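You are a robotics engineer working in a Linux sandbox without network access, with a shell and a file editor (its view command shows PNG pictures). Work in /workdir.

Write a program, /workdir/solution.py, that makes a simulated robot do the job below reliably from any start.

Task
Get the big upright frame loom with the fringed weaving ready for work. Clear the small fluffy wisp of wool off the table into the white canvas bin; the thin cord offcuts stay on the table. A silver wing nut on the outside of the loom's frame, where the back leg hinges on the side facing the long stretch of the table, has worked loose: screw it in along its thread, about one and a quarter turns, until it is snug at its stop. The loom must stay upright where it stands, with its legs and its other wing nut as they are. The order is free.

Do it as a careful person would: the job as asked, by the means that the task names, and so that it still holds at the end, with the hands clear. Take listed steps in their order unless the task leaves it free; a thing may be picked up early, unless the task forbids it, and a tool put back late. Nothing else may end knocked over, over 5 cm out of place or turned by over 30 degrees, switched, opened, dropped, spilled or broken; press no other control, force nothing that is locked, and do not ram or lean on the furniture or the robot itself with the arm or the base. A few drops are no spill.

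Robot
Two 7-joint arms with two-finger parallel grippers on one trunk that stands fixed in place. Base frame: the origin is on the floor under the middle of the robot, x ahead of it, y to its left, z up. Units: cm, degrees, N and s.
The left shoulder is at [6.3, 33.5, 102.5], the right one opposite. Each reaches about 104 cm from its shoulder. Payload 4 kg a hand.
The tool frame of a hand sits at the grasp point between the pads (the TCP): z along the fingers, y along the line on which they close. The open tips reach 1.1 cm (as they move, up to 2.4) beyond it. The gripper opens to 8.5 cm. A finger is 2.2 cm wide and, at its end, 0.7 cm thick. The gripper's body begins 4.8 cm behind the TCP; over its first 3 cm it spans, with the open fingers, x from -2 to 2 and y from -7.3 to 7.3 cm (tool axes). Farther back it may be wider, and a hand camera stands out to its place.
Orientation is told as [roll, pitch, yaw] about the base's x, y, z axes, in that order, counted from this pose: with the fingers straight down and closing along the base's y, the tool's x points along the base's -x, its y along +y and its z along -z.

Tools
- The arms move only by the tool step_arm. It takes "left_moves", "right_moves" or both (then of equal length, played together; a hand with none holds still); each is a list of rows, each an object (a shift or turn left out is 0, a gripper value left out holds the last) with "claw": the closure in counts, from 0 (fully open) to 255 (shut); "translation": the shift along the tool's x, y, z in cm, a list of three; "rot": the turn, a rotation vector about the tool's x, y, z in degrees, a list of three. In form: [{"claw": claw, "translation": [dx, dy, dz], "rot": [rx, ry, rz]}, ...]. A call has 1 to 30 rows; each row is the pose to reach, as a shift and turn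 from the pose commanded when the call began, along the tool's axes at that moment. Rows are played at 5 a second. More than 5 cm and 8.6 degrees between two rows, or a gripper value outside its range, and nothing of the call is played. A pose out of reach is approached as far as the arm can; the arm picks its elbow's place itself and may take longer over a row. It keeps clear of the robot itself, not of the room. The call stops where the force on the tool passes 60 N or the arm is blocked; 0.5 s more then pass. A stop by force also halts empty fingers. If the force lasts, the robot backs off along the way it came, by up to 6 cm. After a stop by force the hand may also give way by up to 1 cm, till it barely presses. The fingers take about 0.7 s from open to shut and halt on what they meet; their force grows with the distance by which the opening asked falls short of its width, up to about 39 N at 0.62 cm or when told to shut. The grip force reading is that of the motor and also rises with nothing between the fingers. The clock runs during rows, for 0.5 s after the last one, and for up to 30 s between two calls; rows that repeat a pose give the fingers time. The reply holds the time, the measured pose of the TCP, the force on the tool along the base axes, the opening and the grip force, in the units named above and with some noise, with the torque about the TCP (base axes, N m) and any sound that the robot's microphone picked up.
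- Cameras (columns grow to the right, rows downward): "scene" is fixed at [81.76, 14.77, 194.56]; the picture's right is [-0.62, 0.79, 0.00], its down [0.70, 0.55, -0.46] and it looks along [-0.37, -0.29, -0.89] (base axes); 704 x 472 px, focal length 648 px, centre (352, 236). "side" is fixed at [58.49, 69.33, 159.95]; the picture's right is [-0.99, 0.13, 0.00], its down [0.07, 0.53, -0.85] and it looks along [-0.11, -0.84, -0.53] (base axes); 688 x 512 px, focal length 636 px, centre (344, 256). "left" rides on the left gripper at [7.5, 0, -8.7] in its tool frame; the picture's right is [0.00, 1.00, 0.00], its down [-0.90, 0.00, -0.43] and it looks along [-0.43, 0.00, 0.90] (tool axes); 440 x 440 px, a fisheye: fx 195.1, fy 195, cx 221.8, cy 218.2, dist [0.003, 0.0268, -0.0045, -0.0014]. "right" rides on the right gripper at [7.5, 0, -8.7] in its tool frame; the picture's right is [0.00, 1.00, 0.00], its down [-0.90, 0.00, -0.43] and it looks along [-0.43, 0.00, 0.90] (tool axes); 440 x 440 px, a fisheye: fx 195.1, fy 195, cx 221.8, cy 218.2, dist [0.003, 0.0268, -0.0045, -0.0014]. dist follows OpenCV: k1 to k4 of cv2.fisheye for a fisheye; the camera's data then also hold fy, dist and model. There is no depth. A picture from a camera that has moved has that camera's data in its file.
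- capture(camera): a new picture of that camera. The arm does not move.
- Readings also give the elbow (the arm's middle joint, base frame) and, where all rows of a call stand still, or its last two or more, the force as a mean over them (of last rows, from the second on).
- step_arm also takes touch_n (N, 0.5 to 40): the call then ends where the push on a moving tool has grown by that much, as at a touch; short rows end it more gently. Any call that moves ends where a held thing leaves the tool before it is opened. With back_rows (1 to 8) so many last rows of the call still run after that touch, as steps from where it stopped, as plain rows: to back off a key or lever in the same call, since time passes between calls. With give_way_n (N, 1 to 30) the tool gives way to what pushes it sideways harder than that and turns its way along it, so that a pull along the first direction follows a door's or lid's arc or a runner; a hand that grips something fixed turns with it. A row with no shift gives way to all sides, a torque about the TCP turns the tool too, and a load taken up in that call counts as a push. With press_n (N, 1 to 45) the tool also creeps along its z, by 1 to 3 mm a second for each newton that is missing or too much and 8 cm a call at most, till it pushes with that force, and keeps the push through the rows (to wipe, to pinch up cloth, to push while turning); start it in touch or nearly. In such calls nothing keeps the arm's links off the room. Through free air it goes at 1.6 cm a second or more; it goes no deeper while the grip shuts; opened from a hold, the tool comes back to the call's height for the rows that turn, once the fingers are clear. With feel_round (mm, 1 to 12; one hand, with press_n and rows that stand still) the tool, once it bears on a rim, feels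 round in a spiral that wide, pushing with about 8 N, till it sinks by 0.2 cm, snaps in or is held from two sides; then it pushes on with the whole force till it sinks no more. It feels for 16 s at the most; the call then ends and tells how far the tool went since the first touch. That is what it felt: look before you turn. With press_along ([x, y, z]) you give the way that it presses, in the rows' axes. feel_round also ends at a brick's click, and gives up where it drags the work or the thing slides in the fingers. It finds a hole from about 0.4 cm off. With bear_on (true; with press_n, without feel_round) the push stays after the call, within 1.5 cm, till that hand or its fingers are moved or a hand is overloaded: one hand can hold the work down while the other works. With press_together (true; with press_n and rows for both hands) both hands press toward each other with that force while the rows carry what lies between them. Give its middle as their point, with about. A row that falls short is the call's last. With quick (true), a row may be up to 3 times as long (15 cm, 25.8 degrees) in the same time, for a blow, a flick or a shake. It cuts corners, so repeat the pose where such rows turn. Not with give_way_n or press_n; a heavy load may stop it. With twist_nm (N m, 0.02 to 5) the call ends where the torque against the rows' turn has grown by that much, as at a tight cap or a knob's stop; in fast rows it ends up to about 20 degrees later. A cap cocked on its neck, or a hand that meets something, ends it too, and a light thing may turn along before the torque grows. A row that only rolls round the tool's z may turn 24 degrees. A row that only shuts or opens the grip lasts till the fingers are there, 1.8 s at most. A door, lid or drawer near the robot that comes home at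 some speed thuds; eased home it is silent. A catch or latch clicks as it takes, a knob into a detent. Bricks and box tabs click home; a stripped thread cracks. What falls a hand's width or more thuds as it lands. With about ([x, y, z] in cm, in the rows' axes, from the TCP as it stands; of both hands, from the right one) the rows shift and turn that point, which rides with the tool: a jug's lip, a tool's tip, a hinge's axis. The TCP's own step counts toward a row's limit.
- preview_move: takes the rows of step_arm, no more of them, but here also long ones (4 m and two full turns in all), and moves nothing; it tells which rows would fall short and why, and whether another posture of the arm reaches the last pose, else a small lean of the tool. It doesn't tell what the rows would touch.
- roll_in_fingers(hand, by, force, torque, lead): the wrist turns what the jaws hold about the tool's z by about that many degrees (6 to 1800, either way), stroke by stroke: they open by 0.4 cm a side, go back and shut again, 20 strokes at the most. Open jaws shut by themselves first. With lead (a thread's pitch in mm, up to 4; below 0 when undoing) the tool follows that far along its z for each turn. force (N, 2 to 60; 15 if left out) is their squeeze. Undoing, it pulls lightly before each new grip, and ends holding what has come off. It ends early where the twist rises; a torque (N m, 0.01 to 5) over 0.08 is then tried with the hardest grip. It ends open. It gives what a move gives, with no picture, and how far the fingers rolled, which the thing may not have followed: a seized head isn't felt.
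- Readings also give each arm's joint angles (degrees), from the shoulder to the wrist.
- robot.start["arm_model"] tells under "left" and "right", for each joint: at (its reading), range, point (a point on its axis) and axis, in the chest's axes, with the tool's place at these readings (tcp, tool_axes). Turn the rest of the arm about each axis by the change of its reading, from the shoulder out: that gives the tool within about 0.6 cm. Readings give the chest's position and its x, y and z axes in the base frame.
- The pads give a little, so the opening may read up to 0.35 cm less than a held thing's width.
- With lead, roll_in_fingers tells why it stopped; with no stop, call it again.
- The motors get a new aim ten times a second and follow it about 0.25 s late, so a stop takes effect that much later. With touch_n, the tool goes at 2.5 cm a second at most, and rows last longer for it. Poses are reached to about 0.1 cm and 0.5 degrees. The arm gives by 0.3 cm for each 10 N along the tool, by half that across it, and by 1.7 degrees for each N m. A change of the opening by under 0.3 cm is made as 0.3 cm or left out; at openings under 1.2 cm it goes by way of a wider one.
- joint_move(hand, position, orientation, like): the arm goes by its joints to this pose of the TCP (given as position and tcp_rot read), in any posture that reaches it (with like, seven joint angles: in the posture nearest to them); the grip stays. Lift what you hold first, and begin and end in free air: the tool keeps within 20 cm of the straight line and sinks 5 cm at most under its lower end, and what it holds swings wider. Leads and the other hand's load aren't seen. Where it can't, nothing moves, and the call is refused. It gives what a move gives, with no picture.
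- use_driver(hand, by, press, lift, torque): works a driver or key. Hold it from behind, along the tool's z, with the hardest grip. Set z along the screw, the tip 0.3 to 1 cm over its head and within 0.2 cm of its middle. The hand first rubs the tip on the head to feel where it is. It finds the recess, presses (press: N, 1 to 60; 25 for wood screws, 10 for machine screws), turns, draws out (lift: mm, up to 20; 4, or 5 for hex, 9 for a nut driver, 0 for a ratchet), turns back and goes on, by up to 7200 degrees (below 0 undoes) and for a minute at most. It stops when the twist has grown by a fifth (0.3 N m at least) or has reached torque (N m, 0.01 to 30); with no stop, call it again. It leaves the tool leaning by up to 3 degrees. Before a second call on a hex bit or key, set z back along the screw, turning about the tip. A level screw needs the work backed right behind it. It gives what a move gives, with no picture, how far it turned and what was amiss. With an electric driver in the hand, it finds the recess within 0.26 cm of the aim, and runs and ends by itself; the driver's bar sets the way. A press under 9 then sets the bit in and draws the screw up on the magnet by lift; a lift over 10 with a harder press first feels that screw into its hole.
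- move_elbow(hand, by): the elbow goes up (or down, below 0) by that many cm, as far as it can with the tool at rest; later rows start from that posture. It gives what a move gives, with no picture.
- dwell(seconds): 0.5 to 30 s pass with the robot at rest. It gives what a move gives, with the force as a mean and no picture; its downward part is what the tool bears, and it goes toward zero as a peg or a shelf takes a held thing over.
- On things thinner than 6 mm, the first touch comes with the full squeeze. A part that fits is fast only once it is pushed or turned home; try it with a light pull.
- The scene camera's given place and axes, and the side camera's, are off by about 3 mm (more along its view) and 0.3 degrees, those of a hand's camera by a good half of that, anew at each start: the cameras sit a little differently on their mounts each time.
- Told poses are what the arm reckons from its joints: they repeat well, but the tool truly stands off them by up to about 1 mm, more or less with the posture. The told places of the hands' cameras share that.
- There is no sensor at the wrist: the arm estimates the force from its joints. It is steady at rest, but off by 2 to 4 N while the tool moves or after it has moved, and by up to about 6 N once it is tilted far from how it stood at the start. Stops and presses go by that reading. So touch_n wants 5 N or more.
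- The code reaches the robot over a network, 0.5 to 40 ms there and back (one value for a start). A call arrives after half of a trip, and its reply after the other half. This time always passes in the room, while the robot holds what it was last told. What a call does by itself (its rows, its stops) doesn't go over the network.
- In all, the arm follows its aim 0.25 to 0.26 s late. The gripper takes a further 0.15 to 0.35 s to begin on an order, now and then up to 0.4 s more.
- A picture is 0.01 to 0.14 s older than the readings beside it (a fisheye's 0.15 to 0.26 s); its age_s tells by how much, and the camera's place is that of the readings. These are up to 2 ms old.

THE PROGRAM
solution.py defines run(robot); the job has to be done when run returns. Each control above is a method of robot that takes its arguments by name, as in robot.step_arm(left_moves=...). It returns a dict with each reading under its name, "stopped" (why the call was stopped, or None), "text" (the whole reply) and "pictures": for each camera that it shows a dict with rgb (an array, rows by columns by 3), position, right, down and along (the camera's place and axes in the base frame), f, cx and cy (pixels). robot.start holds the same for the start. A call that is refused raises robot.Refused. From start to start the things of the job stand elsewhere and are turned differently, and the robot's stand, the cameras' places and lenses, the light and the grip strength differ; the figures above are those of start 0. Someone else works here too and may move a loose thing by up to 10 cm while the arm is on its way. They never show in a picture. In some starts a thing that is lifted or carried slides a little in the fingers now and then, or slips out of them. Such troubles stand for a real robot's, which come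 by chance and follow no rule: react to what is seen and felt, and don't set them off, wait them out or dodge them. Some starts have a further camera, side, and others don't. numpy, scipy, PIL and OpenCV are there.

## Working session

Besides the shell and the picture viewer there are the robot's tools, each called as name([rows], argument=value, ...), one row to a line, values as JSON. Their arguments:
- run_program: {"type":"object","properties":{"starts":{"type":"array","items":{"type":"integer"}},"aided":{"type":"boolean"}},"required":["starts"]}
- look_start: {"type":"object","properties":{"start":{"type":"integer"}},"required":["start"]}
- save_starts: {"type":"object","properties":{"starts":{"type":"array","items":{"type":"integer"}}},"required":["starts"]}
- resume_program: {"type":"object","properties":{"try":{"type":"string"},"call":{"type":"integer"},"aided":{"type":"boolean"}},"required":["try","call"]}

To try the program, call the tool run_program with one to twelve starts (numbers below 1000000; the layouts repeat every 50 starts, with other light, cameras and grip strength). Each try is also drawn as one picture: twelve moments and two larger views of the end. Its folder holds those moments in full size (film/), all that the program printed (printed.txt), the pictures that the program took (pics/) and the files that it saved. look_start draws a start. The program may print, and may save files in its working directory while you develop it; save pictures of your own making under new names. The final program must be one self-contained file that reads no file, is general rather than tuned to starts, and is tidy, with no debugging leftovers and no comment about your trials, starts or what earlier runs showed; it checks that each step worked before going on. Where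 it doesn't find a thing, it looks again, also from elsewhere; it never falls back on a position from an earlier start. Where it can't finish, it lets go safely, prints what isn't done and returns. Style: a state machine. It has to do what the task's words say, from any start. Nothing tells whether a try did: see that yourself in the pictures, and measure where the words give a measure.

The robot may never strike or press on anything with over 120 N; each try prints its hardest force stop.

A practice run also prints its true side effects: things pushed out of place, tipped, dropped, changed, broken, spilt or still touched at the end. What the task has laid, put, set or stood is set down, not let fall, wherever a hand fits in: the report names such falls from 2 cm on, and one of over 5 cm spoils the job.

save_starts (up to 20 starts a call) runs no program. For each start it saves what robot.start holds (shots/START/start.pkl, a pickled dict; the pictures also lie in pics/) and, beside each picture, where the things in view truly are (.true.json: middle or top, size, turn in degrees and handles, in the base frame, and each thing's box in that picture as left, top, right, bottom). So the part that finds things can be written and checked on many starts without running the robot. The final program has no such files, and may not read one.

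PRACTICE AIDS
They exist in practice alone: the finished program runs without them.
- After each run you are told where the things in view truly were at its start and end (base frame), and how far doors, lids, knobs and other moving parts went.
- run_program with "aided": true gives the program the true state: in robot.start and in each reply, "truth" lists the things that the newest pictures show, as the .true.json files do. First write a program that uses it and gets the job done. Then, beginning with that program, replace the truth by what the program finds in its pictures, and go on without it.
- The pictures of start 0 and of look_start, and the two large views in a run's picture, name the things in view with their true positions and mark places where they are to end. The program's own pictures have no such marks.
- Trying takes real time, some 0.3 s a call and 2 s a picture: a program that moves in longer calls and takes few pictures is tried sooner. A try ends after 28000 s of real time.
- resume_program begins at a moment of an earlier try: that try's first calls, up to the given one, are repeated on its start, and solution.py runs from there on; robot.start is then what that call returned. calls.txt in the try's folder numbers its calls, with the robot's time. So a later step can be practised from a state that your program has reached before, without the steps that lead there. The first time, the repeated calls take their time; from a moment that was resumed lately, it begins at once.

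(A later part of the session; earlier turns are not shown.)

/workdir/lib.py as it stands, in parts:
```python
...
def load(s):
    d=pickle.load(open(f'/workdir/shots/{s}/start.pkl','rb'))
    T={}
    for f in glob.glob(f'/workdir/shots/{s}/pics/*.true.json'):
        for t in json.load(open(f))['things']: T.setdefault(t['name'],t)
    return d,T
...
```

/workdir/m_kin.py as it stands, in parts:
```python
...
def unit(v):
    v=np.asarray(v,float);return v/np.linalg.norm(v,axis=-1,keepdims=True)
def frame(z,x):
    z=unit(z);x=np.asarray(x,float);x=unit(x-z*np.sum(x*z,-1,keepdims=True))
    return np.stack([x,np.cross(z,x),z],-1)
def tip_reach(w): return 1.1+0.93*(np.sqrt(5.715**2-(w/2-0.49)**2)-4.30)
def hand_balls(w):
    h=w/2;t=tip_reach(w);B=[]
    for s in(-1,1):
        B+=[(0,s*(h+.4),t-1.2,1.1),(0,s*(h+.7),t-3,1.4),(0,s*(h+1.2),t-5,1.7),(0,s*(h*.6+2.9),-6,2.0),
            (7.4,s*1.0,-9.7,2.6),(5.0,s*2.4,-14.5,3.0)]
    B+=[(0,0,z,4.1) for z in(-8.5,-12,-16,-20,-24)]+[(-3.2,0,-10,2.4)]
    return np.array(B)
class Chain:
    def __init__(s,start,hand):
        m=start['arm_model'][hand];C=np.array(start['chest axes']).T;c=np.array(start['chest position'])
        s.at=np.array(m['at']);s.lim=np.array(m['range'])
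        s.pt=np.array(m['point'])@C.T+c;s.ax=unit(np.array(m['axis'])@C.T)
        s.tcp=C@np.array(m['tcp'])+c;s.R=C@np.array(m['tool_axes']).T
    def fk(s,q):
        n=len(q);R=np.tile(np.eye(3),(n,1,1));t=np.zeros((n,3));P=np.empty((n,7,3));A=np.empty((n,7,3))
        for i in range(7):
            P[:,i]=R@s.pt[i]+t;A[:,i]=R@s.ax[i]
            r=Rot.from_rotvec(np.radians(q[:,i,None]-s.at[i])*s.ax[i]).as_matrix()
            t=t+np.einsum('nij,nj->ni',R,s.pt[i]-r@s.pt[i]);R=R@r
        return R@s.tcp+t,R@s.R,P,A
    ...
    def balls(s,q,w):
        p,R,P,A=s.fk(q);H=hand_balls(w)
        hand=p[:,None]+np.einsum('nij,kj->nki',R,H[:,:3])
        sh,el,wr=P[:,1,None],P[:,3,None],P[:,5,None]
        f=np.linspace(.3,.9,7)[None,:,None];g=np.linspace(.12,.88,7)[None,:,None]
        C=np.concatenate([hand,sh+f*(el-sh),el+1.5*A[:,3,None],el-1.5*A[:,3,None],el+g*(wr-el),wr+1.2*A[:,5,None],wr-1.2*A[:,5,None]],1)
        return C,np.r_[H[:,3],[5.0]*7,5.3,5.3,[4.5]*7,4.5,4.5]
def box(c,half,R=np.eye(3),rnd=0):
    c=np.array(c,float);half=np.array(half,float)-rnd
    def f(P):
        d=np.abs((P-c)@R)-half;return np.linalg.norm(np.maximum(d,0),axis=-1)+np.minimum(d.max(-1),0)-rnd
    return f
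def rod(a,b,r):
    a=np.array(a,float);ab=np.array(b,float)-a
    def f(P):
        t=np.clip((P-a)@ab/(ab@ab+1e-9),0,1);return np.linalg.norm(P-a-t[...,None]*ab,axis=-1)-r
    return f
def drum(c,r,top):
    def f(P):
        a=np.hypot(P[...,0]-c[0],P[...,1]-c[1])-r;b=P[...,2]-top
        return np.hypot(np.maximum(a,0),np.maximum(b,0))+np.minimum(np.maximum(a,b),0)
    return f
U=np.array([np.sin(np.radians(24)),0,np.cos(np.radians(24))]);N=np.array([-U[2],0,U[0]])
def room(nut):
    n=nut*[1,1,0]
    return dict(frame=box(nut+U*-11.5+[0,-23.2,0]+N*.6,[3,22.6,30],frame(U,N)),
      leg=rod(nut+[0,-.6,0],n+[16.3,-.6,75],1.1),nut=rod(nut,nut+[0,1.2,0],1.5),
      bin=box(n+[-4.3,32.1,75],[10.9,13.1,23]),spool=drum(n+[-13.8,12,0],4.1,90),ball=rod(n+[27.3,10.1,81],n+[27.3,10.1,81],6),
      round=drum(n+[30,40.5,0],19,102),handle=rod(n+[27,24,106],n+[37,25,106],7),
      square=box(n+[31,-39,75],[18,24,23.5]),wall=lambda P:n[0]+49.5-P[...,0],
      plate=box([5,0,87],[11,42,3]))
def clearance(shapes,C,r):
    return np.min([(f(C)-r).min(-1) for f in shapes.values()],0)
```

View /tmp/a.png

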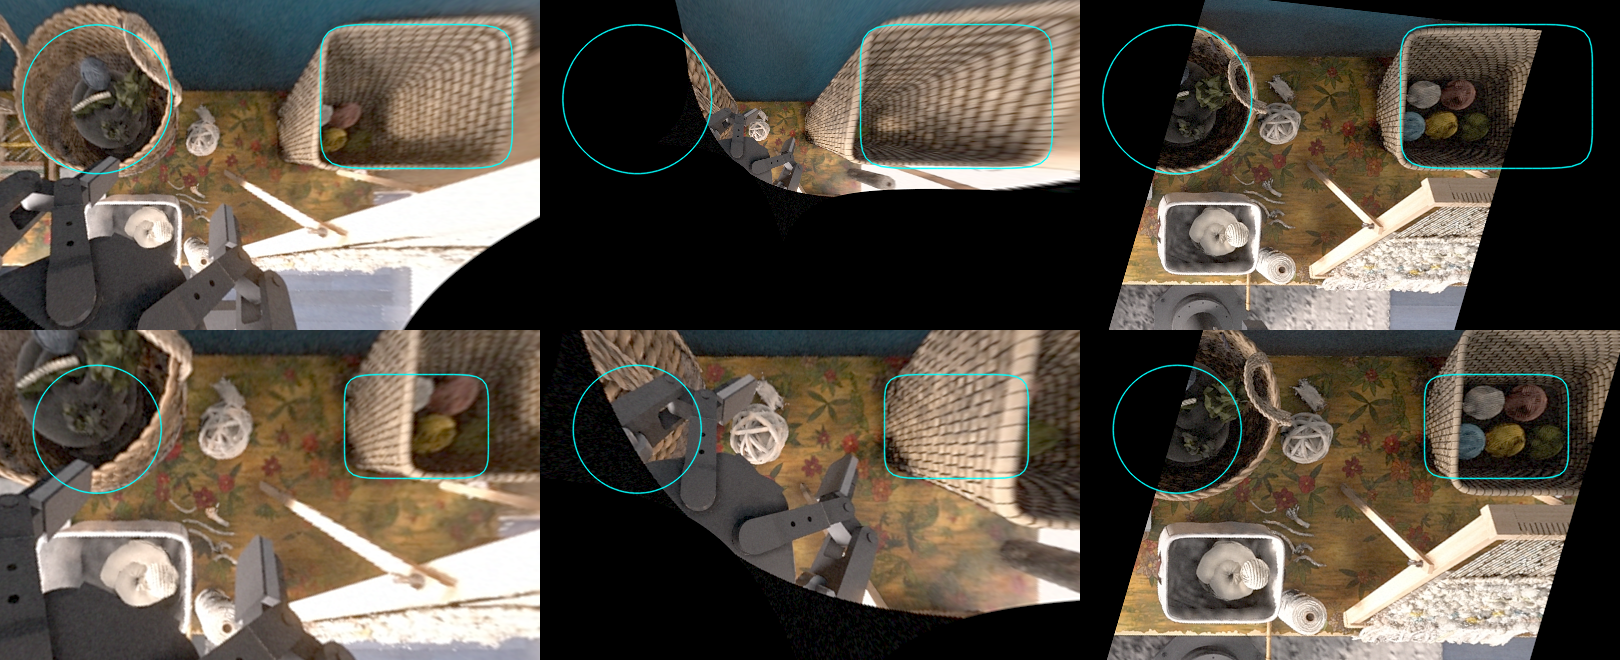

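```bash
cd /workdir; python3 - <<'E'
s=open('m_kin.py').read()
a=s.index('def hand_balls');b=s.index('class Chain')
s=s[:a]+'''def hand_balls(w):
    h=w/2;t=tip_reach(w);B=[];k=np.interp(w,[0,4.25,8.5],[0,.55,1])
    cy,cz=np.interp(w,[0,4.25,8.5],[5.56,6.1,6.2]),np.interp(w,[0,4.25,8.5],[-6.4,-7.4,-8.75])
    for s in(-1,1):
        for x in(-.55,.55):
            B+=[(x,s*(h+.35),t-.6,.7),(x,s*(h+.5),t-1.9,.8),(x,s*(h+1.0),t-3.5,1.05),(x,s*(h+2.3),t-5.1,1.1)]
        B+=[(0,s*(h+2.4+cy)/2,(t-5.1+cz)/2,1.4),(0,s*cy,cz,1.5),(0,s*(h+2)/2,t/2-5.9,2.2),(0,s*3.6,-8.3,2.1),
            (7.6,s*.6,-9.7,2.6),(5.6,s*2.4,-16,2.6)]
    B+=[(0,0,z,4.1) for z in(-10,-13,-16,-19,-22,-25)]+[(-3.2,0,-10.3,2.4),(5,0,-11,2.3),(5.3,0,-15.5,2.8)]
    return np.array(B)
'''+s[b:]
a=s.index('def room');b=s.index('def clearance')
s=s[:a]+'''def tub(c,half,top,taper,rnd):
    c=np.array(c,float);half=np.array(half,float)-rnd
    def f(P):
        d=np.abs(P[...,:2]-c[:2])-half+(taper*np.clip((top-P[...,2])/(top-75),0,1))[...,None]
        a=(np.linalg.norm(np.maximum(d,0),axis=-1)+np.minimum(d.max(-1),0)-rnd)*np.where(P[...,2]<top,np.cos(np.arctan(taper/(top-75))),1);b=P[...,2]-top
        return np.hypot(np.maximum(a,0),np.maximum(b,0))+np.minimum(np.maximum(a,b),0)
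    return f
def room(nut):
    n=nut*[1,1,0]
    return dict(frame=box(nut+U*-11.5+[0,-23.2,0],[1.9,22.3,30],frame(U,N)),weave=box(nut+U*-20+[0,-23.2,0]+N*2,[3,19,21],frame(U,N)),
      leg=rod(nut+[0,-.6,0],n+[16.3,-.6,75.5],1.05),nut=rod(nut,nut+[0,1.2,0],1.5),
      bin=tub(n+[-4.3,32.1,0],[10.9,13.1],98,0,3),spool=drum(n+[-13.8,12,0],4.1,90),ball=rod(n+[27.1,10.4,80.7],n+[27.1,10.4,80.7],6),
      round=drum(n+[30.3,40.8,0],20,112),
      square=tub(n+[30.8,-38.8,0],[17.5,23.5],98.5,5.5,3),
      plate=box([5,0,87],[11,42,3]))
'''+s[b:]
open('m_kin.py','w').write(s)
E
cat > t_grasp.py <<'E'
from lib import load
from m_kin import *
import sys,time
np.set_printoptions(precision=0,suppress=True,linewidth=170)
rng=np.random.default_rng(0)
W=5.8
TIPS=np.array([[a*1.1,b*(W/2+k),tip_reach(W)] for a in(-1,1) for b in(-1,1) for k in(0,.7)])
PINCH=np.array([0,0,tip_reach(W)-.9])
def settle(ch,q,xy,it):
    for k in range(it+1):
        p,R,P,A=ch.fk(q);pin=p+R@PINCH;low=p[:,2]+(R[:,2]@TIPS.T).min(1)
        e=np.c_[xy-pin[:,:2],75.35-low]
        if k==it: return q,np.linalg.norm(e,axis=1),p,R
        J=np.cross(A,pin[:,None]-P);dq=(J@np.linalg.solve(J.transpose(0,2,1)@J+9*np.eye(3),e[...,None]))[...,0]
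        dq*=np.minimum(1,.4/(np.abs(dq).max(1,keepdims=True)+1e-9))
        q=np.clip(q+np.degrees(dq),ch.lim[:,0]+[8,8,8,10,8,8,8],ch.lim[:,1]-8)
def plan(ch,c,yaw,S,n=500,gens=30):
    L=np.array([np.cos(yaw),np.sin(yaw)])
    q=rng.uniform(-1,1,(n*3,7))*[20,25,120,25,150,70,160]+[0,80,0,40,0,30,0]
    q[:,0]+=np.degrees(np.arctan2(c[1]-ch.pt[1][1],c[0]-ch.pt[1][0]))*ch.ax[0][2];s=rng.uniform(-1,1,n*3)
    pool=None
    for g in range(gens):
        q,e,p,R=settle(ch,q,c[:2]+s[:,None]*L,12 if g==0 else 3)
        C,r=ch.balls(q,W);cl=np.minimum(clearance(S,C,r),((C[...,2]-r-75)[:,C.shape[1]*0+np.flatnonzero(r>1.3)]).min(1))
        y=R[:,:,1];slope=np.degrees(np.arcsin(np.abs(y[:,2])));mis=np.degrees(np.arcsin(np.clip(np.abs(unit(y[:,:2])@L),0,1)));t=np.degrees(np.arccos(-R[:,2,2]))
        sc=np.minimum(cl,1.5)+.3*np.clip(cl-1.5,0,2)-5*np.maximum(e-.1,0)-(slope/15)**2*.6-(mis/35)**4*.6-(mis/35)**2*.2-(t/60)**2*.5-(s/2)**2*.6
        X=np.c_[sc,cl,mis,slope,t,s,e,q]
        pool=X if pool is None else np.vstack([pool,X]);pool=pool[np.argsort(-pool[:,0])][:max(12,int(150*.88**g))]
        par=pool[rng.integers(len(pool),size=n)];sig=25*.9**g*rng.uniform(.1,1,(n,1))
        q=par[:,7:]+rng.normal(size=(n,7))*sig*[.3,.3,1,.6,1,.7,1.2];s=np.clip(par[:,5]+rng.normal(size=n)*sig[:,0]/15,-2.5,2.5)
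    return pool[0]
if __name__=='__main__':
  for s in map(int,sys.argv[1:]):
    d,T=load(s);nut=np.array(T['left wing nut']['pivot']);w=T['wisp of wool'];c=np.array(w['centre']);S=room(nut);o=[]
    for h in('left','right'):
        ch=Chain(d,h);x=plan(ch,c,np.radians(w['yaw']),S);C,r=ch.balls(x[None,7:],W)
        k=min(S,key=lambda k:(S[k](C)-r).min())
        o.append('%s sc%5.1f cl%4.1f %-6s m%2.0f sl%2.0f t%2.0f s%4.1f e%.1f'%(h[0],x[0],x[1],k,*x[2:7]))
    print('%2d'%s,' | '.join(o),x[7:],flush=True)
E
export OMP_NUM_THREADS=1 OPENBLAS_NUM_THREADS=1; time ((python3 t_grasp.py $(seq 0 19) >/tmp/o1 &  python3 t_grasp.py $(seq 20 39) >/tmp/o2; wait); cat /tmp/o1 /tmp/o2)
```

```text
 0 l sc -8.2 cl-3.5 bin    m41 sl31 t55 s 1.6 e0.0 | r sc  1.2 cl 3.0 ball   m24 sl12 t28 s-0.4 e0.0 [ 27.  87.  91.  32. -65.  78. -85.]
 1 l sc -1.6 cl 0.4 leg    m35 sl19 t32 s-0.8 e0.0 | r sc  0.8 cl 1.5 leg    m30 sl 6 t19 s-0.8 e0.0 [ 38.  84.  89.  56. -67.  84.  95.]
 2 l sc -0.3 cl 0.5 leg    m28 sl10 t35 s 0.4 e0.0 | r sc  1.0 cl 1.4 ball   m12 sl11 t18 s 0.2 e0.0 [ 35.  86.  93.  44. -76.  83.  -7.]
 3 l sc  0.9 cl 2.1 ball   m14 sl16 t18 s-0.4 e0.1 | r sc  1.5 cl 1.5 ball   m 9 sl 2 t 3 s-0.4 e0.0 [ 35.  82.  84.  40. -77.  91.  78.]
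 4 l sc -1.3 cl 1.0 bin    m31 sl23 t50 s 0.5 e0.0 | r sc  0.6 cl 1.8 ball   m23 sl15 t38 s-0.3 e0.0 [ 33.  88.  86.  25. -57.  64. -77.]
 5 l sc -9.8 cl-3.7 ball   m34 sl43 t51 s-1.1 e0.1 | r sc -3.4 cl-2.5 ball   m30 sl 8 t36 s-0.6 e0.0 [ 21.  89.  90.  15. -99.  56.  29.]
 6 l sc  1.6 cl 2.7 bin    m16 sl 6 t13 s 0.1 e0.0 | r sc  1.7 cl 2.8 ball   m19 sl 2 t12 s-0.3 e0.0 [ 37.  87. 102.  27. -89.  93. -76.]
 7 l sc -0.5 cl 0.4 ball   m 9 sl16 t38 s 0.6 e0.0 | r sc  1.2 cl 1.5 leg    m23 sl 3 t18 s-0.5 e0.0 [ 31.  87. 100.  32. -82.  87. -65.]
 8 l sc -2.2 cl-1.3 leg    m29 sl 5 t46 s 0.5 e0.0 | r sc  1.1 cl 1.5 leg    m24 sl 1 t26 s 0.7 e0.0 [ 29.  88.  99.  27. -75.  81. -59.]
 9 l sc  0.3 cl 1.4 ball   m22 sl15 t42 s-0.2 e0.0 | r sc  1.3 cl 1.5 ball   m17 sl 5 t26 s 0.2 e0.0 [ 37.  88.  95.  49. -82.  71. -34.]
10 l sc  0.5 cl 1.2 leg    m25 sl 9 t37 s-0.3 e0.0 | r sc  0.8 cl 1.4 leg    m22 sl10 t34 s 0.2 e0.0 [ 45.  86.  88.  55. -69.  61. -13.]
11 l sc -2.3 cl-1.8 leg    m15 sl 3 t45 s-1.1 e0.0 | r sc  0.8 cl 1.0 leg    m 6 sl 4 t17 s 0.7 e0.0 [ 27.  86.  94.  41. -73.  94. 109.]
12 l sc -2.3 cl-1.2 frame  m29 sl 6 t59 s 0.3 e0.0 | r sc -1.1 cl-0.2 leg    m 9 sl16 t18 s-0.8 e0.0 [ 41.  84.  90.  50. -72.  82.  16.]
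13 l sc  1.9 cl 3.5 ball   m21 sl 1 t13 s-0.5 e0.0 | r sc  1.9 cl 3.5 ball   m20 sl 1 t13 s-0.5 e0.0 [ 52.  67.  51.  61. 141. -62. 127.]
14 l sc  0.7 cl 1.1 leg    m15 sl 6 t40 s 0.2 e0.0 | r sc  1.5 cl 2.3 ball   m17 sl 3 t25 s 0.1 e0.0 [ 38.  85.  87.  49. -70.  71. -45.]
15 l sc -2.0 cl 0.2 leg    m24 sl24 t28 s-1.3 e0.1 | r sc  0.2 cl 1.5 leg    m28 sl15 t16 s-1.2 e0.0 [ 38.  84.  91.  57. -72.  86.  25.]
16 l sc -4.2 cl-0.1 bin    m38 sl31 t50 s-0.9 e0.0 | r sc  0.8 cl 2.6 ball   m28 sl14 t33 s 0.4 e0.0 [ 31.  88.  94.  29. -64.  77. -88.]
17 l sc -2.0 cl-1.5 leg    m 4 sl 5 t45 s 1.0 e0.0 | r sc  1.0 cl 1.2 ball   m14 sl 4 t19 s-0.9 e0.0 [ 27.  85.  91.  36. -78.  78. 137.]
18 l sc -0.6 cl 0.1 leg    m 6 sl11 t40 s-1.0 e0.0 | r sc  1.4 cl 1.9 leg    m13 sl 6 t21 s-0.3 e0.0 [ 33.  85.  90.  37. -68.  87. -53.]
19 l sc -1.6 cl-0.3 leg    m28 sl 9 t67 s-0.6 e0.0 | r sc -1.7 cl-0.5 frame  m28 sl 9 t64 s-0.6 e0.0 [ 61.  86.  66.  94.  17.  -6. -92.]
20 l sc  1.6 cl 2.5 ball   m14 sl 7 t17 s 0.1 e0.0 | r sc  1.6 cl 2.2 leg    m 7 sl 6 t12 s-0.0 e0.0 [ 31.  85.  95.  12. -81.  95.  68.]
21 l sc-13.8 cl-7.1 ball   m47 sl36 t64 s-1.8 e0.1 | r sc -1.9 cl-1.5 ball   m22 sl 4 t34 s 0.5 e0.0 [ 17.  87.  82.  15. -90.  57.  22.]
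22 l sc -1.4 cl 1.5 ball   m 4 sl28 t37 s 1.9 e0.0 | r sc -0.9 cl 1.4 leg    m 7 sl27 t30 s 1.3 e0.0 [ 40.  88.  96.  45. -79.  69.  34.]
23 l sc-18.9 cl-10.6 bin    m53 sl18 t74 s 2.5 e0.5 | r sc -3.7 cl-3.2 ball   m21 sl 4 t48 s 0.3 e0.0 [  21.   92.   91.   18. -106.   42.   15.]
24 l sc -1.7 cl 0.4 bin    m31 sl16 t50 s 1.8 e0.0 | r sc  1.7 cl 3.5 ball   m20 sl 4 t37 s-0.2 e0.0 [ 35.  89.  92.  38. 119. -69. 118.]
25 l sc -2.6 cl 1.1 leg    m31 sl30 t42 s-1.6 e0.1 | r sc  0.1 cl 2.2 leg    m19 sl23 t25 s 0.1 e0.0 [  32.   86.   94.   35.  -71.   80. -123.]
26 l sc -1.2 cl 0.3 leg    m26 sl13 t48 s-1.6 e0.0 | r sc  0.3 cl 0.7 leg    m23 sl 1 t27 s-0.8 e0.0 [ 31.  88.  94.  34. -65.  97. -92.]
27 l sc -0.0 cl 1.5 leg    m24 sl20 t25 s-0.9 e0.0 | r sc -0.4 cl 1.5 leg    m23 sl24 t26 s-0.6 e0.0 [ 47.  84.  90.  62. -63.  79.  14.]
28 l sc -0.7 cl 0.7 leg    m28 sl17 t31 s-1.1 e0.1 | r sc  0.4 cl 1.5 leg    m18 sl17 t24 s-0.6 e0.0 [ 39.  88.  97.  41. -76.  80.  -0.]
29 l sc  2.0 cl 3.5 bin    m10 sl 2 t16 s 0.1 e0.0 | r sc  2.0 cl 3.5 bin    m 9 sl 2 t17 s 0.1 e0.0 [ 40.  60.  33.  68. -36.  44.   0.]
30 l sc -0.6 cl 0.8 ball   m16 sl19 t31 s-1.4 e0.0 | r sc -0.4 cl 1.0 leg    m19 sl18 t28 s-1.6 e0.0 [ 46.  87.  92.  58. -83.  66.  30.]
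31 l sc -1.9 cl-1.3 leg    m14 sl 0 t63 s-0.1 e0.0 | r sc  0.3 cl 1.1 leg    m30 sl 7 t28 s-1.0 e0.0 [ 19.  87.  91.  12. -63.  90. -66.]
32 l sc -3.3 cl-1.2 leg    m36 sl19 t45 s 0.1 e0.1 | r sc -1.3 cl 0.5 leg    m18 sl22 t23 s-1.4 e0.0 [ 33.  85.  91.  27. -72.  80.  32.]
33 l sc -1.9 cl-0.7 leg    m33 sl 2 t59 s 0.1 e0.0 | r sc -0.6 cl 1.4 leg    m29 sl23 t37 s 0.7 e0.0 [ 34.  89.  93.  40. -62.  69. -14.]
34 l sc -5.6 cl-2.5 leg    m35 sl24 t51 s 1.8 e0.0 | r sc  0.9 cl 1.5 leg    m27 sl 3 t25 s-0.8 e0.0 [ 23.  85.  83.  25. -60.  80. 109.]
35 l sc  1.7 cl 2.8 bin    m13 sl 2 t24 s 0.7 e0.0 | r sc  1.7 cl 2.8 ball   m13 sl 1 t24 s 0.7 e0.0 [ 57.  82.  82.  61. 113. -66. 146.]
36 l sc -2.0 cl-0.8 ball   m 6 sl17 t48 s-1.0 e0.0 | r sc  1.6 cl 2.5 ball   m12 sl 4 t20 s 0.3 e0.0 [ 29.  84.  87.  44. -80.  73. -23.]
37 l sc  1.3 cl 2.4 ball   m16 sl10 t33 s-0.5 e0.0 | r sc  1.5 cl 2.2 ball   m16 sl 4 t27 s-0.2 e0.0 [ 42.  88.  96.  47. -76.  74. -49.]
38 l sc  1.0 cl 1.5 leg    m23 sl 4 t37 s-0.5 e0.0 | r sc  1.8 cl 3.3 leg    m20 sl 1 t24 s-0.3 e0.0 [ 39.  85.  88.  51. -62.  81. -64.]
39 l sc  1.8 cl 2.8 ball   m 6 sl 3 t14 s-0.3 e0.0 | r sc  1.8 cl 2.9 ball   m10 sl 6 t14 s-0.2 e0.0 [ 28.  81.  -2.  12.  13.  78. -76.]/workdir/t_grasp.py:25: RuntimeWarning: invalid value encountered in arcsin
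  y=R[:,:,1];slope=np.degrees(np.arcsin(np.abs(y[:,2])));mis=np.degrees(np.arcsin(np.clip(np.abs(unit(y[:,:2])@L),0,1)));t=np.degrees(np.arccos(-R[:,2,2]))

real	0m25.120s
user	0m49.091s
sys	0m0.529s
```

```bash
cd /workdir; python3 - <<'E'
s=open('m_kin.py').read()
s=s.replace("    return np.array(B)\n","    return np.stack([np.stack(np.broadcast_arrays(w,*b)[1:],-1) for b in B],-2)\n")
s=s.replace("H=hand_balls(w)\n","H=hand_balls(np.broadcast_to(w,len(q)))\n").replace("np.einsum('nij,kj->nki',R,H[:,:3])","H[...,:3]@R.transpose(0,2,1)").replace("np.r_[H[:,3],","np.r_[H[0,:,3],")
open('m_kin.py','w').write(s)
E
cat > t_grasp.py <<'E'
from lib import load
from m_kin import *
import sys,time
np.set_printoptions(precision=0,suppress=True,linewidth=170)
rng=np.random.default_rng(0)
def settle(ch,q,xy,w,side,it):
    t=tip_reach(w)
    for k in range(it+1):
        p,R,P,A=ch.fk(q);pin=p+R[:,:,2]*(t-.9)[:,None]+R[:,:,1]*side[:,None]
        low=p[:,2]+R[:,2,2]*t-np.abs(R[:,2,0])*1.1-np.abs(R[:,2,1])*(w/2+.7)
        e=np.c_[xy-pin[:,:2],75.3-low]
        if k==it: return q,np.linalg.norm(e,axis=1),p,R
        J=np.cross(A,pin[:,None]-P);dq=(J@np.linalg.solve(J.transpose(0,2,1)@J+9*np.eye(3),e[...,None]))[...,0]
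        dq*=np.minimum(1,.4/(np.abs(dq).max(1,keepdims=True)+1e-9))
        q=np.clip(q+np.degrees(dq),ch.lim[:,0]+[8,8,8,10,8,8,8],ch.lim[:,1]-8)
def plan(ch,c,yaw,S,n=600,gens=40,SL=22,SS=2.3):
    L=np.array([np.cos(yaw),np.sin(yaw)])
    q=rng.uniform(-1,1,(n*3,7))*[20,25,120,25,150,70,160]+[0,80,0,40,0,30,0]
    q[:,0]+=np.degrees(np.arctan2(c[1]-ch.pt[1][1],c[0]-ch.pt[1][0]))*ch.ax[0][2];s=rng.uniform(-2,2,n*3);w=rng.uniform(5,8.5,n*3);side=rng.uniform(-1,1,n*3)
    pool=None
    for g in range(gens):
        q,e,p,R=settle(ch,q,c[:2]+s[:,None]*L,w,side,12 if g==0 else 3)
        C,r=ch.balls(q,w);cl=np.minimum(clearance(S,C,r),((C[...,2]-r-75)[:,np.flatnonzero(r>1.3)]).min(1))
        y=R[:,:,1];slope=np.degrees(np.arcsin(np.clip(np.abs(y[:,2]),0,1)));mis=np.degrees(np.arcsin(np.clip(np.abs(unit(y[:,:2])@L),0,1)));t=np.degrees(np.arccos(-R[:,2,2]))
        gap=(w/2-np.abs(side))*np.cos(np.radians(slope))-(1.9+mis/55)*np.sqrt(1-(np.maximum(np.abs(s)-1.1,0)/3.8)**2)
        sc=np.minimum(cl,1.3)+.3*np.clip(cl-1.3,0,2)-5*np.maximum(e-.1,0)-(slope/SL)**2*.6-(mis/40)**4*.6-(mis/35)**2*.2-(t/60)**2*.5-(s/SS)**2*.6-1.5*np.maximum(.6-gap,0)-.05*w-.1*np.abs(side)
        X=np.c_[sc,cl,mis,slope,t,s,w,side,gap,q]
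        pool=X if pool is None else np.vstack([pool,X]);pool=pool[np.argsort(-pool[:,0])][:max(12,int(200*.9**g))]
        par=pool[rng.integers(len(pool),size=n)];sig=25*.93**g*rng.uniform(.1,1,(n,1));z=rng.normal(size=(n,10))*sig
        q=par[:,9:]+z[:,:7]*[.3,.3,1,.6,1,.7,1.2];s=np.clip(par[:,5]+z[:,7]/15,-3,3);w=np.clip(par[:,6]+z[:,8]/15,3.5,8.4);side=par[:,7]+z[:,9]/25
    return pool[0]
if __name__=='__main__':
  for s in map(int,sys.argv[1:]):
    d,T=load(s);nut=np.array(T['left wing nut']['pivot']);w=T['wisp of wool'];c=np.array(w['centre']);S=room(nut);o=[]
    for h in('left','right'):
        ch=Chain(d,h);x=plan(ch,c,np.radians(w['yaw']),S);C,r=ch.balls(x[None,9:],x[6])
        k=min(S,key=lambda k:(S[k](C)-r).min());j=(S[k](C)-r).argmin()
        o.append('%s sc%5.1f cl%4.1f %-5s%2d m%2.0f sl%2.0f t%2.0f s%4.1f w%.1f sd%4.1f g%.1f'%(h[0],x[0],x[1],k,j,*x[2:9]))
    print('%2d'%s,' | '.join(o),x[9:],flush=True)
E
export OMP_NUM_THREADS=1 OPENBLAS_NUM_THREADS=1; time ((python3 t_grasp.py 5 21 23 12 19 11 >/tmp/o1 &  python3 t_grasp.py 22 26 27 30 32 33; wait); cat /tmp/o1 )
```

```text
22 l sc -0.4 cl 1.3 leg  54 m 2 sl29 t37 s 1.4 w5.8 sd-0.0 g0.6 | r sc -0.2 cl 1.3 leg  27 m12 sl28 t30 s 0.7 w6.2 sd-0.0 g0.6 [  40.   89.  100.   43.  -82.   70. -142.]
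26 l sc -0.9 cl 0.8 leg  23 m19 sl19 t50 s-1.4 w8.4 sd 1.2 g0.6 | r sc  0.2 cl 1.3 leg  50 m23 sl 2 t31 s-1.3 w8.4 sd 1.3 g0.6 [ 30.  87.  87.  32. -55.  93. -97.]
27 l sc  0.2 cl 1.3 leg  52 m25 sl20 t24 s-0.6 w6.3 sd 0.0 g0.6 | r sc  0.1 cl 1.3 leg   8 m15 sl25 t25 s-0.5 w6.2 sd 0.0 g0.6 [  42.   85.   90.   50.  118.  -87. -164.]
30 l sc -0.2 cl 1.3 ball  7 m25 sl23 t31 s-1.3 w6.4 sd 0.0 g0.6 | r sc -0.1 cl 1.3 leg  51 m23 sl20 t28 s-1.6 w6.2 sd 0.0 g0.6 [ 46.  85.  90.  57. -80.  64.  34.]
32 l sc -2.5 cl-0.1 ball 12 m 0 sl34 t34 s-2.1 w6.0 sd 0.0 g0.6 | r sc -0.9 cl 0.5 leg  34 m17 sl23 t23 s-1.6 w6.1 sd-0.0 g0.6 [ 33.  85.  87.  28. -67.  78.  33.]
33 l sc -2.0 cl-0.6 leg  13 m35 sl 0 t60 s-0.1 w6.7 sd-0.2 g0.6 | r sc -0.1 cl 1.3 leg  51 m27 sl23 t37 s 0.4 w6.5 sd 0.0 g0.6 [ 34.  90.  97.  41. -67.  71. -11.]
 5 l sc -7.1 cl-2.9 round13 m 6 sl52 t52 s-0.4 w8.4 sd 0.0 g0.6 | r sc -3.5 cl-2.6 ball 11 m28 sl 9 t36 s-0.7 w6.2 sd-0.0 g0.6 [ 21.  87.  79.  14. -86.  55.  29.]
21 l sc-12.0 cl-6.7 bin  50 m43 sl41 t64 s-3.0 w7.8 sd 0.0 g0.6 | r sc -2.1 cl-1.4 ball 34 m20 sl 6 t34 s 0.8 w6.2 sd-0.2 g0.6 [ 17.  89.  92.  13. -98.  58.  22.]
23 l sc-15.2 cl-9.5 bin  48 m47 sl27 t74 s 3.0 w5.0 sd 0.0 g-0.2 | r sc -3.9 cl-3.1 ball 28 m23 sl 5 t47 s 0.6 w6.3 sd-0.2 g0.6 [  21.   92.   93.   19. -107.   43.   12.]
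12 l sc -2.1 cl-0.5 leg  29 m 1 sl25 t28 s-1.7 w7.2 sd-0.7 g0.7 | r sc -0.8 cl 0.5 leg  34 m 5 sl21 t21 s-1.9 w5.7 sd 0.0 g0.7 [ 36.  87.  97.  34. -73.  91.  10.]
19 l sc -1.6 cl 0.1 leg  17 m18 sl23 t49 s-1.9 w6.0 sd 0.0 g0.6 | r sc -1.5 cl-0.0 leg  51 m12 sl26 t29 s 0.8 w6.8 sd-0.0 g0.9 [ 33.  88.  98.  29. -69.  87.  -6.]
11 l sc -2.5 cl-1.8 leg  28 m13 sl 5 t45 s-0.9 w5.5 sd 0.0 g0.6 | r sc  0.7 cl 1.3 leg  28 m 8 sl 4 t19 s 1.0 w6.7 sd 0.7 g0.6 [ 27.  87.  95.  39. -73.  94. -70.]
real	0m13.136s
user	0m25.418s
sys	0m0.228s
```

```bash
cd /workdir; cat > t_drag.py <<'E'
from lib import load
from m_kin import *
import sys,time
np.set_printoptions(precision=0,suppress=True,linewidth=170)
rng=np.random.default_rng(0)
def settle(ch,q,xyz,w,it):
    t=tip_reach(w)
    for k in range(it+1):
        p,R,P,A=ch.fk(q)
        pin=p+R[:,:,2]*t[:,None]-R[:,:,0]*1.1*np.tanh(5*R[:,2,0:1])-R[:,:,1]*(w[:,None]/2+.7)*np.tanh(8*R[:,2,1:2])
        e=xyz-pin
        if k==it: return q,np.linalg.norm(e,axis=1),p,R
        J=np.cross(A,pin[:,None]-P);dq=(J@np.linalg.solve(J.transpose(0,2,1)@J+9*np.eye(3),e[...,None]))[...,0]
        dq*=np.minimum(1,.4/(np.abs(dq).max(1,keepdims=True)+1e-9))
        q=np.clip(q+np.degrees(dq),ch.lim[:,0]+[8,8,8,8,8,8,8],ch.lim[:,1]-8)
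def plan(ch,c,yaw,S,smax,z0,n=600,gens=40):
    L=np.array([np.cos(yaw),np.sin(yaw),0])
    q=rng.uniform(-1,1,(n*3,7))*[20,25,120,25,150,70,160]+[0,80,0,40,0,30,0]
    q[:,0]+=np.degrees(np.arctan2(c[1]-ch.pt[1][1],c[0]-ch.pt[1][0]))*ch.ax[0][2];s=rng.uniform(-smax,smax,n*3);w=rng.uniform(0,8.5,n*3)
    pool=None
    for g in range(gens):
        q,e,p,R=settle(ch,q,c*[1,1,0]+[0,0,z0]+s[:,None]*L,w,12 if g==0 else 3)
        C,r=ch.balls(q,w);cl=np.minimum(clearance(S,C,r),((C[...,2]-r-75)[:,np.flatnonzero(r>1.3)]).min(1))
        y=R[:,:,1];slope=np.degrees(np.arcsin(np.clip(np.abs(y[:,2]),0,1)));t=np.degrees(np.arccos(-R[:,2,2]))
        sc=np.minimum(cl,1.3)+.3*np.clip(cl-1.3,0,2)-5*np.maximum(e-.1,0)-.02*w
        X=np.c_[sc,cl,slope,t,s,w,q]
        pool=X if pool is None else np.vstack([pool,X]);pool=pool[np.argsort(-pool[:,0])][:max(12,int(200*.9**g))]
        par=pool[rng.integers(len(pool),size=n)];sig=25*.93**g*rng.uniform(.1,1,(n,1));z=rng.normal(size=(n,10))*sig
        q=par[:,6:]+z[:,:7]*[.3,.3,1,.6,1,.7,1.2];s=np.clip(par[:,4]+z[:,7]/15,-smax,smax);w=np.clip(par[:,5]+z[:,8]/10,0,8.4)
    return pool[0]
for s in map(int,sys.argv[1:]):
    d,T=load(s);nut=np.array(T['left wing nut']['pivot']);w=T['wisp of wool'];c=np.array(w['centre']);S=room(nut)
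    for h,sm,z0 in(('right',.5,77),('right',2,76.7),('right',3.5,75.5),('left',1,77)):
        ch=Chain(d,h);x=plan(ch,c,np.radians(w['yaw']),S,sm,z0);C,r=ch.balls(x[None,6:],x[5])
        k=min(S,key=lambda k:(S[k](C)-r).min());j=(S[k](C)-r).argmin()
        print(s,'%s sc%5.1f cl%4.1f %-5s%2d sl%2.0f t%2.0f s%4.1f w%.1f'%(h[0],x[0],x[1],k,j,*x[2:6]),x[6:],flush=True)
E
export OMP_NUM_THREADS=1 OPENBLAS_NUM_THREADS=1; time ((python3 t_drag.py 5 21 >/tmp/o1 &  python3 t_drag.py 23 19; wait); cat /tmp/o1 )
```

```text
23 r sc -1.5 cl-1.3 leg  50 sl52 t55 s 0.5 w8.4 [ 23.  91.  89.  19. -99.  34. -62.]
23 r sc -1.5 cl-1.3 leg  50 sl50 t52 s 2.0 w8.4 [  24.   92.  100.   21. -108.   40.  -66.]
23 r sc -1.7 cl-1.5 frame48 sl50 t76 s 2.2 w8.4 [ 31. 103.  91.  51.   1. -40. 138.]
23 l sc -9.8 cl-9.6 bin  49 sl14 t77 s 1.0 w1.2 [ 34. 102.  90.  10. -30.   4. -78.]
19 r sc  1.2 cl 1.6 leg  29 sl17 t38 s 0.5 w8.4 [ 33.  88.  91.  25. -55.  78.  82.]
19 r sc  1.3 cl 2.0 leg  30 sl15 t39 s 2.0 w8.4 [ 34.  87.  87.  26. -51.  74. -91.]
19 r sc  1.4 cl 1.6 frame33 sl43 t51 s-3.5 w0.0 [ 58.  77.  62.  84. 155. -24.  58.]
19 l sc  1.1 cl 1.1 frame33 sl56 t60 s-1.0 w0.0 [ 43.  71.   4.  63. -19. -14.  84.]
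5 r sc -0.7 cl-0.6 ball 23 sl32 t43 s-0.5 w8.4 [ 24.  88.  88.  16. -98.  49. -37.]
5 r sc -0.8 cl-0.7 ball 34 sl18 t43 s-2.0 w8.4 [ 24.  88.  84.  15. -78.  48.  20.]
5 r sc -1.0 cl-0.8 ball 22 sl49 t79 s 3.5 w8.4 [ 34.  98.  75.  67.   1. -57. 154.]
5 l sc -2.2 cl-2.1 bin  50 sl57 t57 s-1.0 w7.3 [24. 88. -2. 12. -2. 23. 94.]
21 r sc  0.3 cl 0.5 ball 23 sl35 t42 s 0.5 w8.4 [ 20.  87.  83.  18. -91.  49. -46.]
21 r sc  0.4 cl 0.5 ball 23 sl36 t44 s 2.0 w8.4 [ 19.  88.  85.  14. -92.  47. -45.]
21 r sc  0.1 cl 0.3 ball 29 sl40 t47 s 3.5 w8.4 [ 19.  89.  80.  14. -91.  42. -48.]
21 l sc -5.7 cl-5.6 bin  50 sl 7 t61 s-1.0 w1.4 [  31.   91.   15.   12.  -20.   16. -167.]
real	0m8.383s
user	0m16.355s
sys	0m0.119s
```

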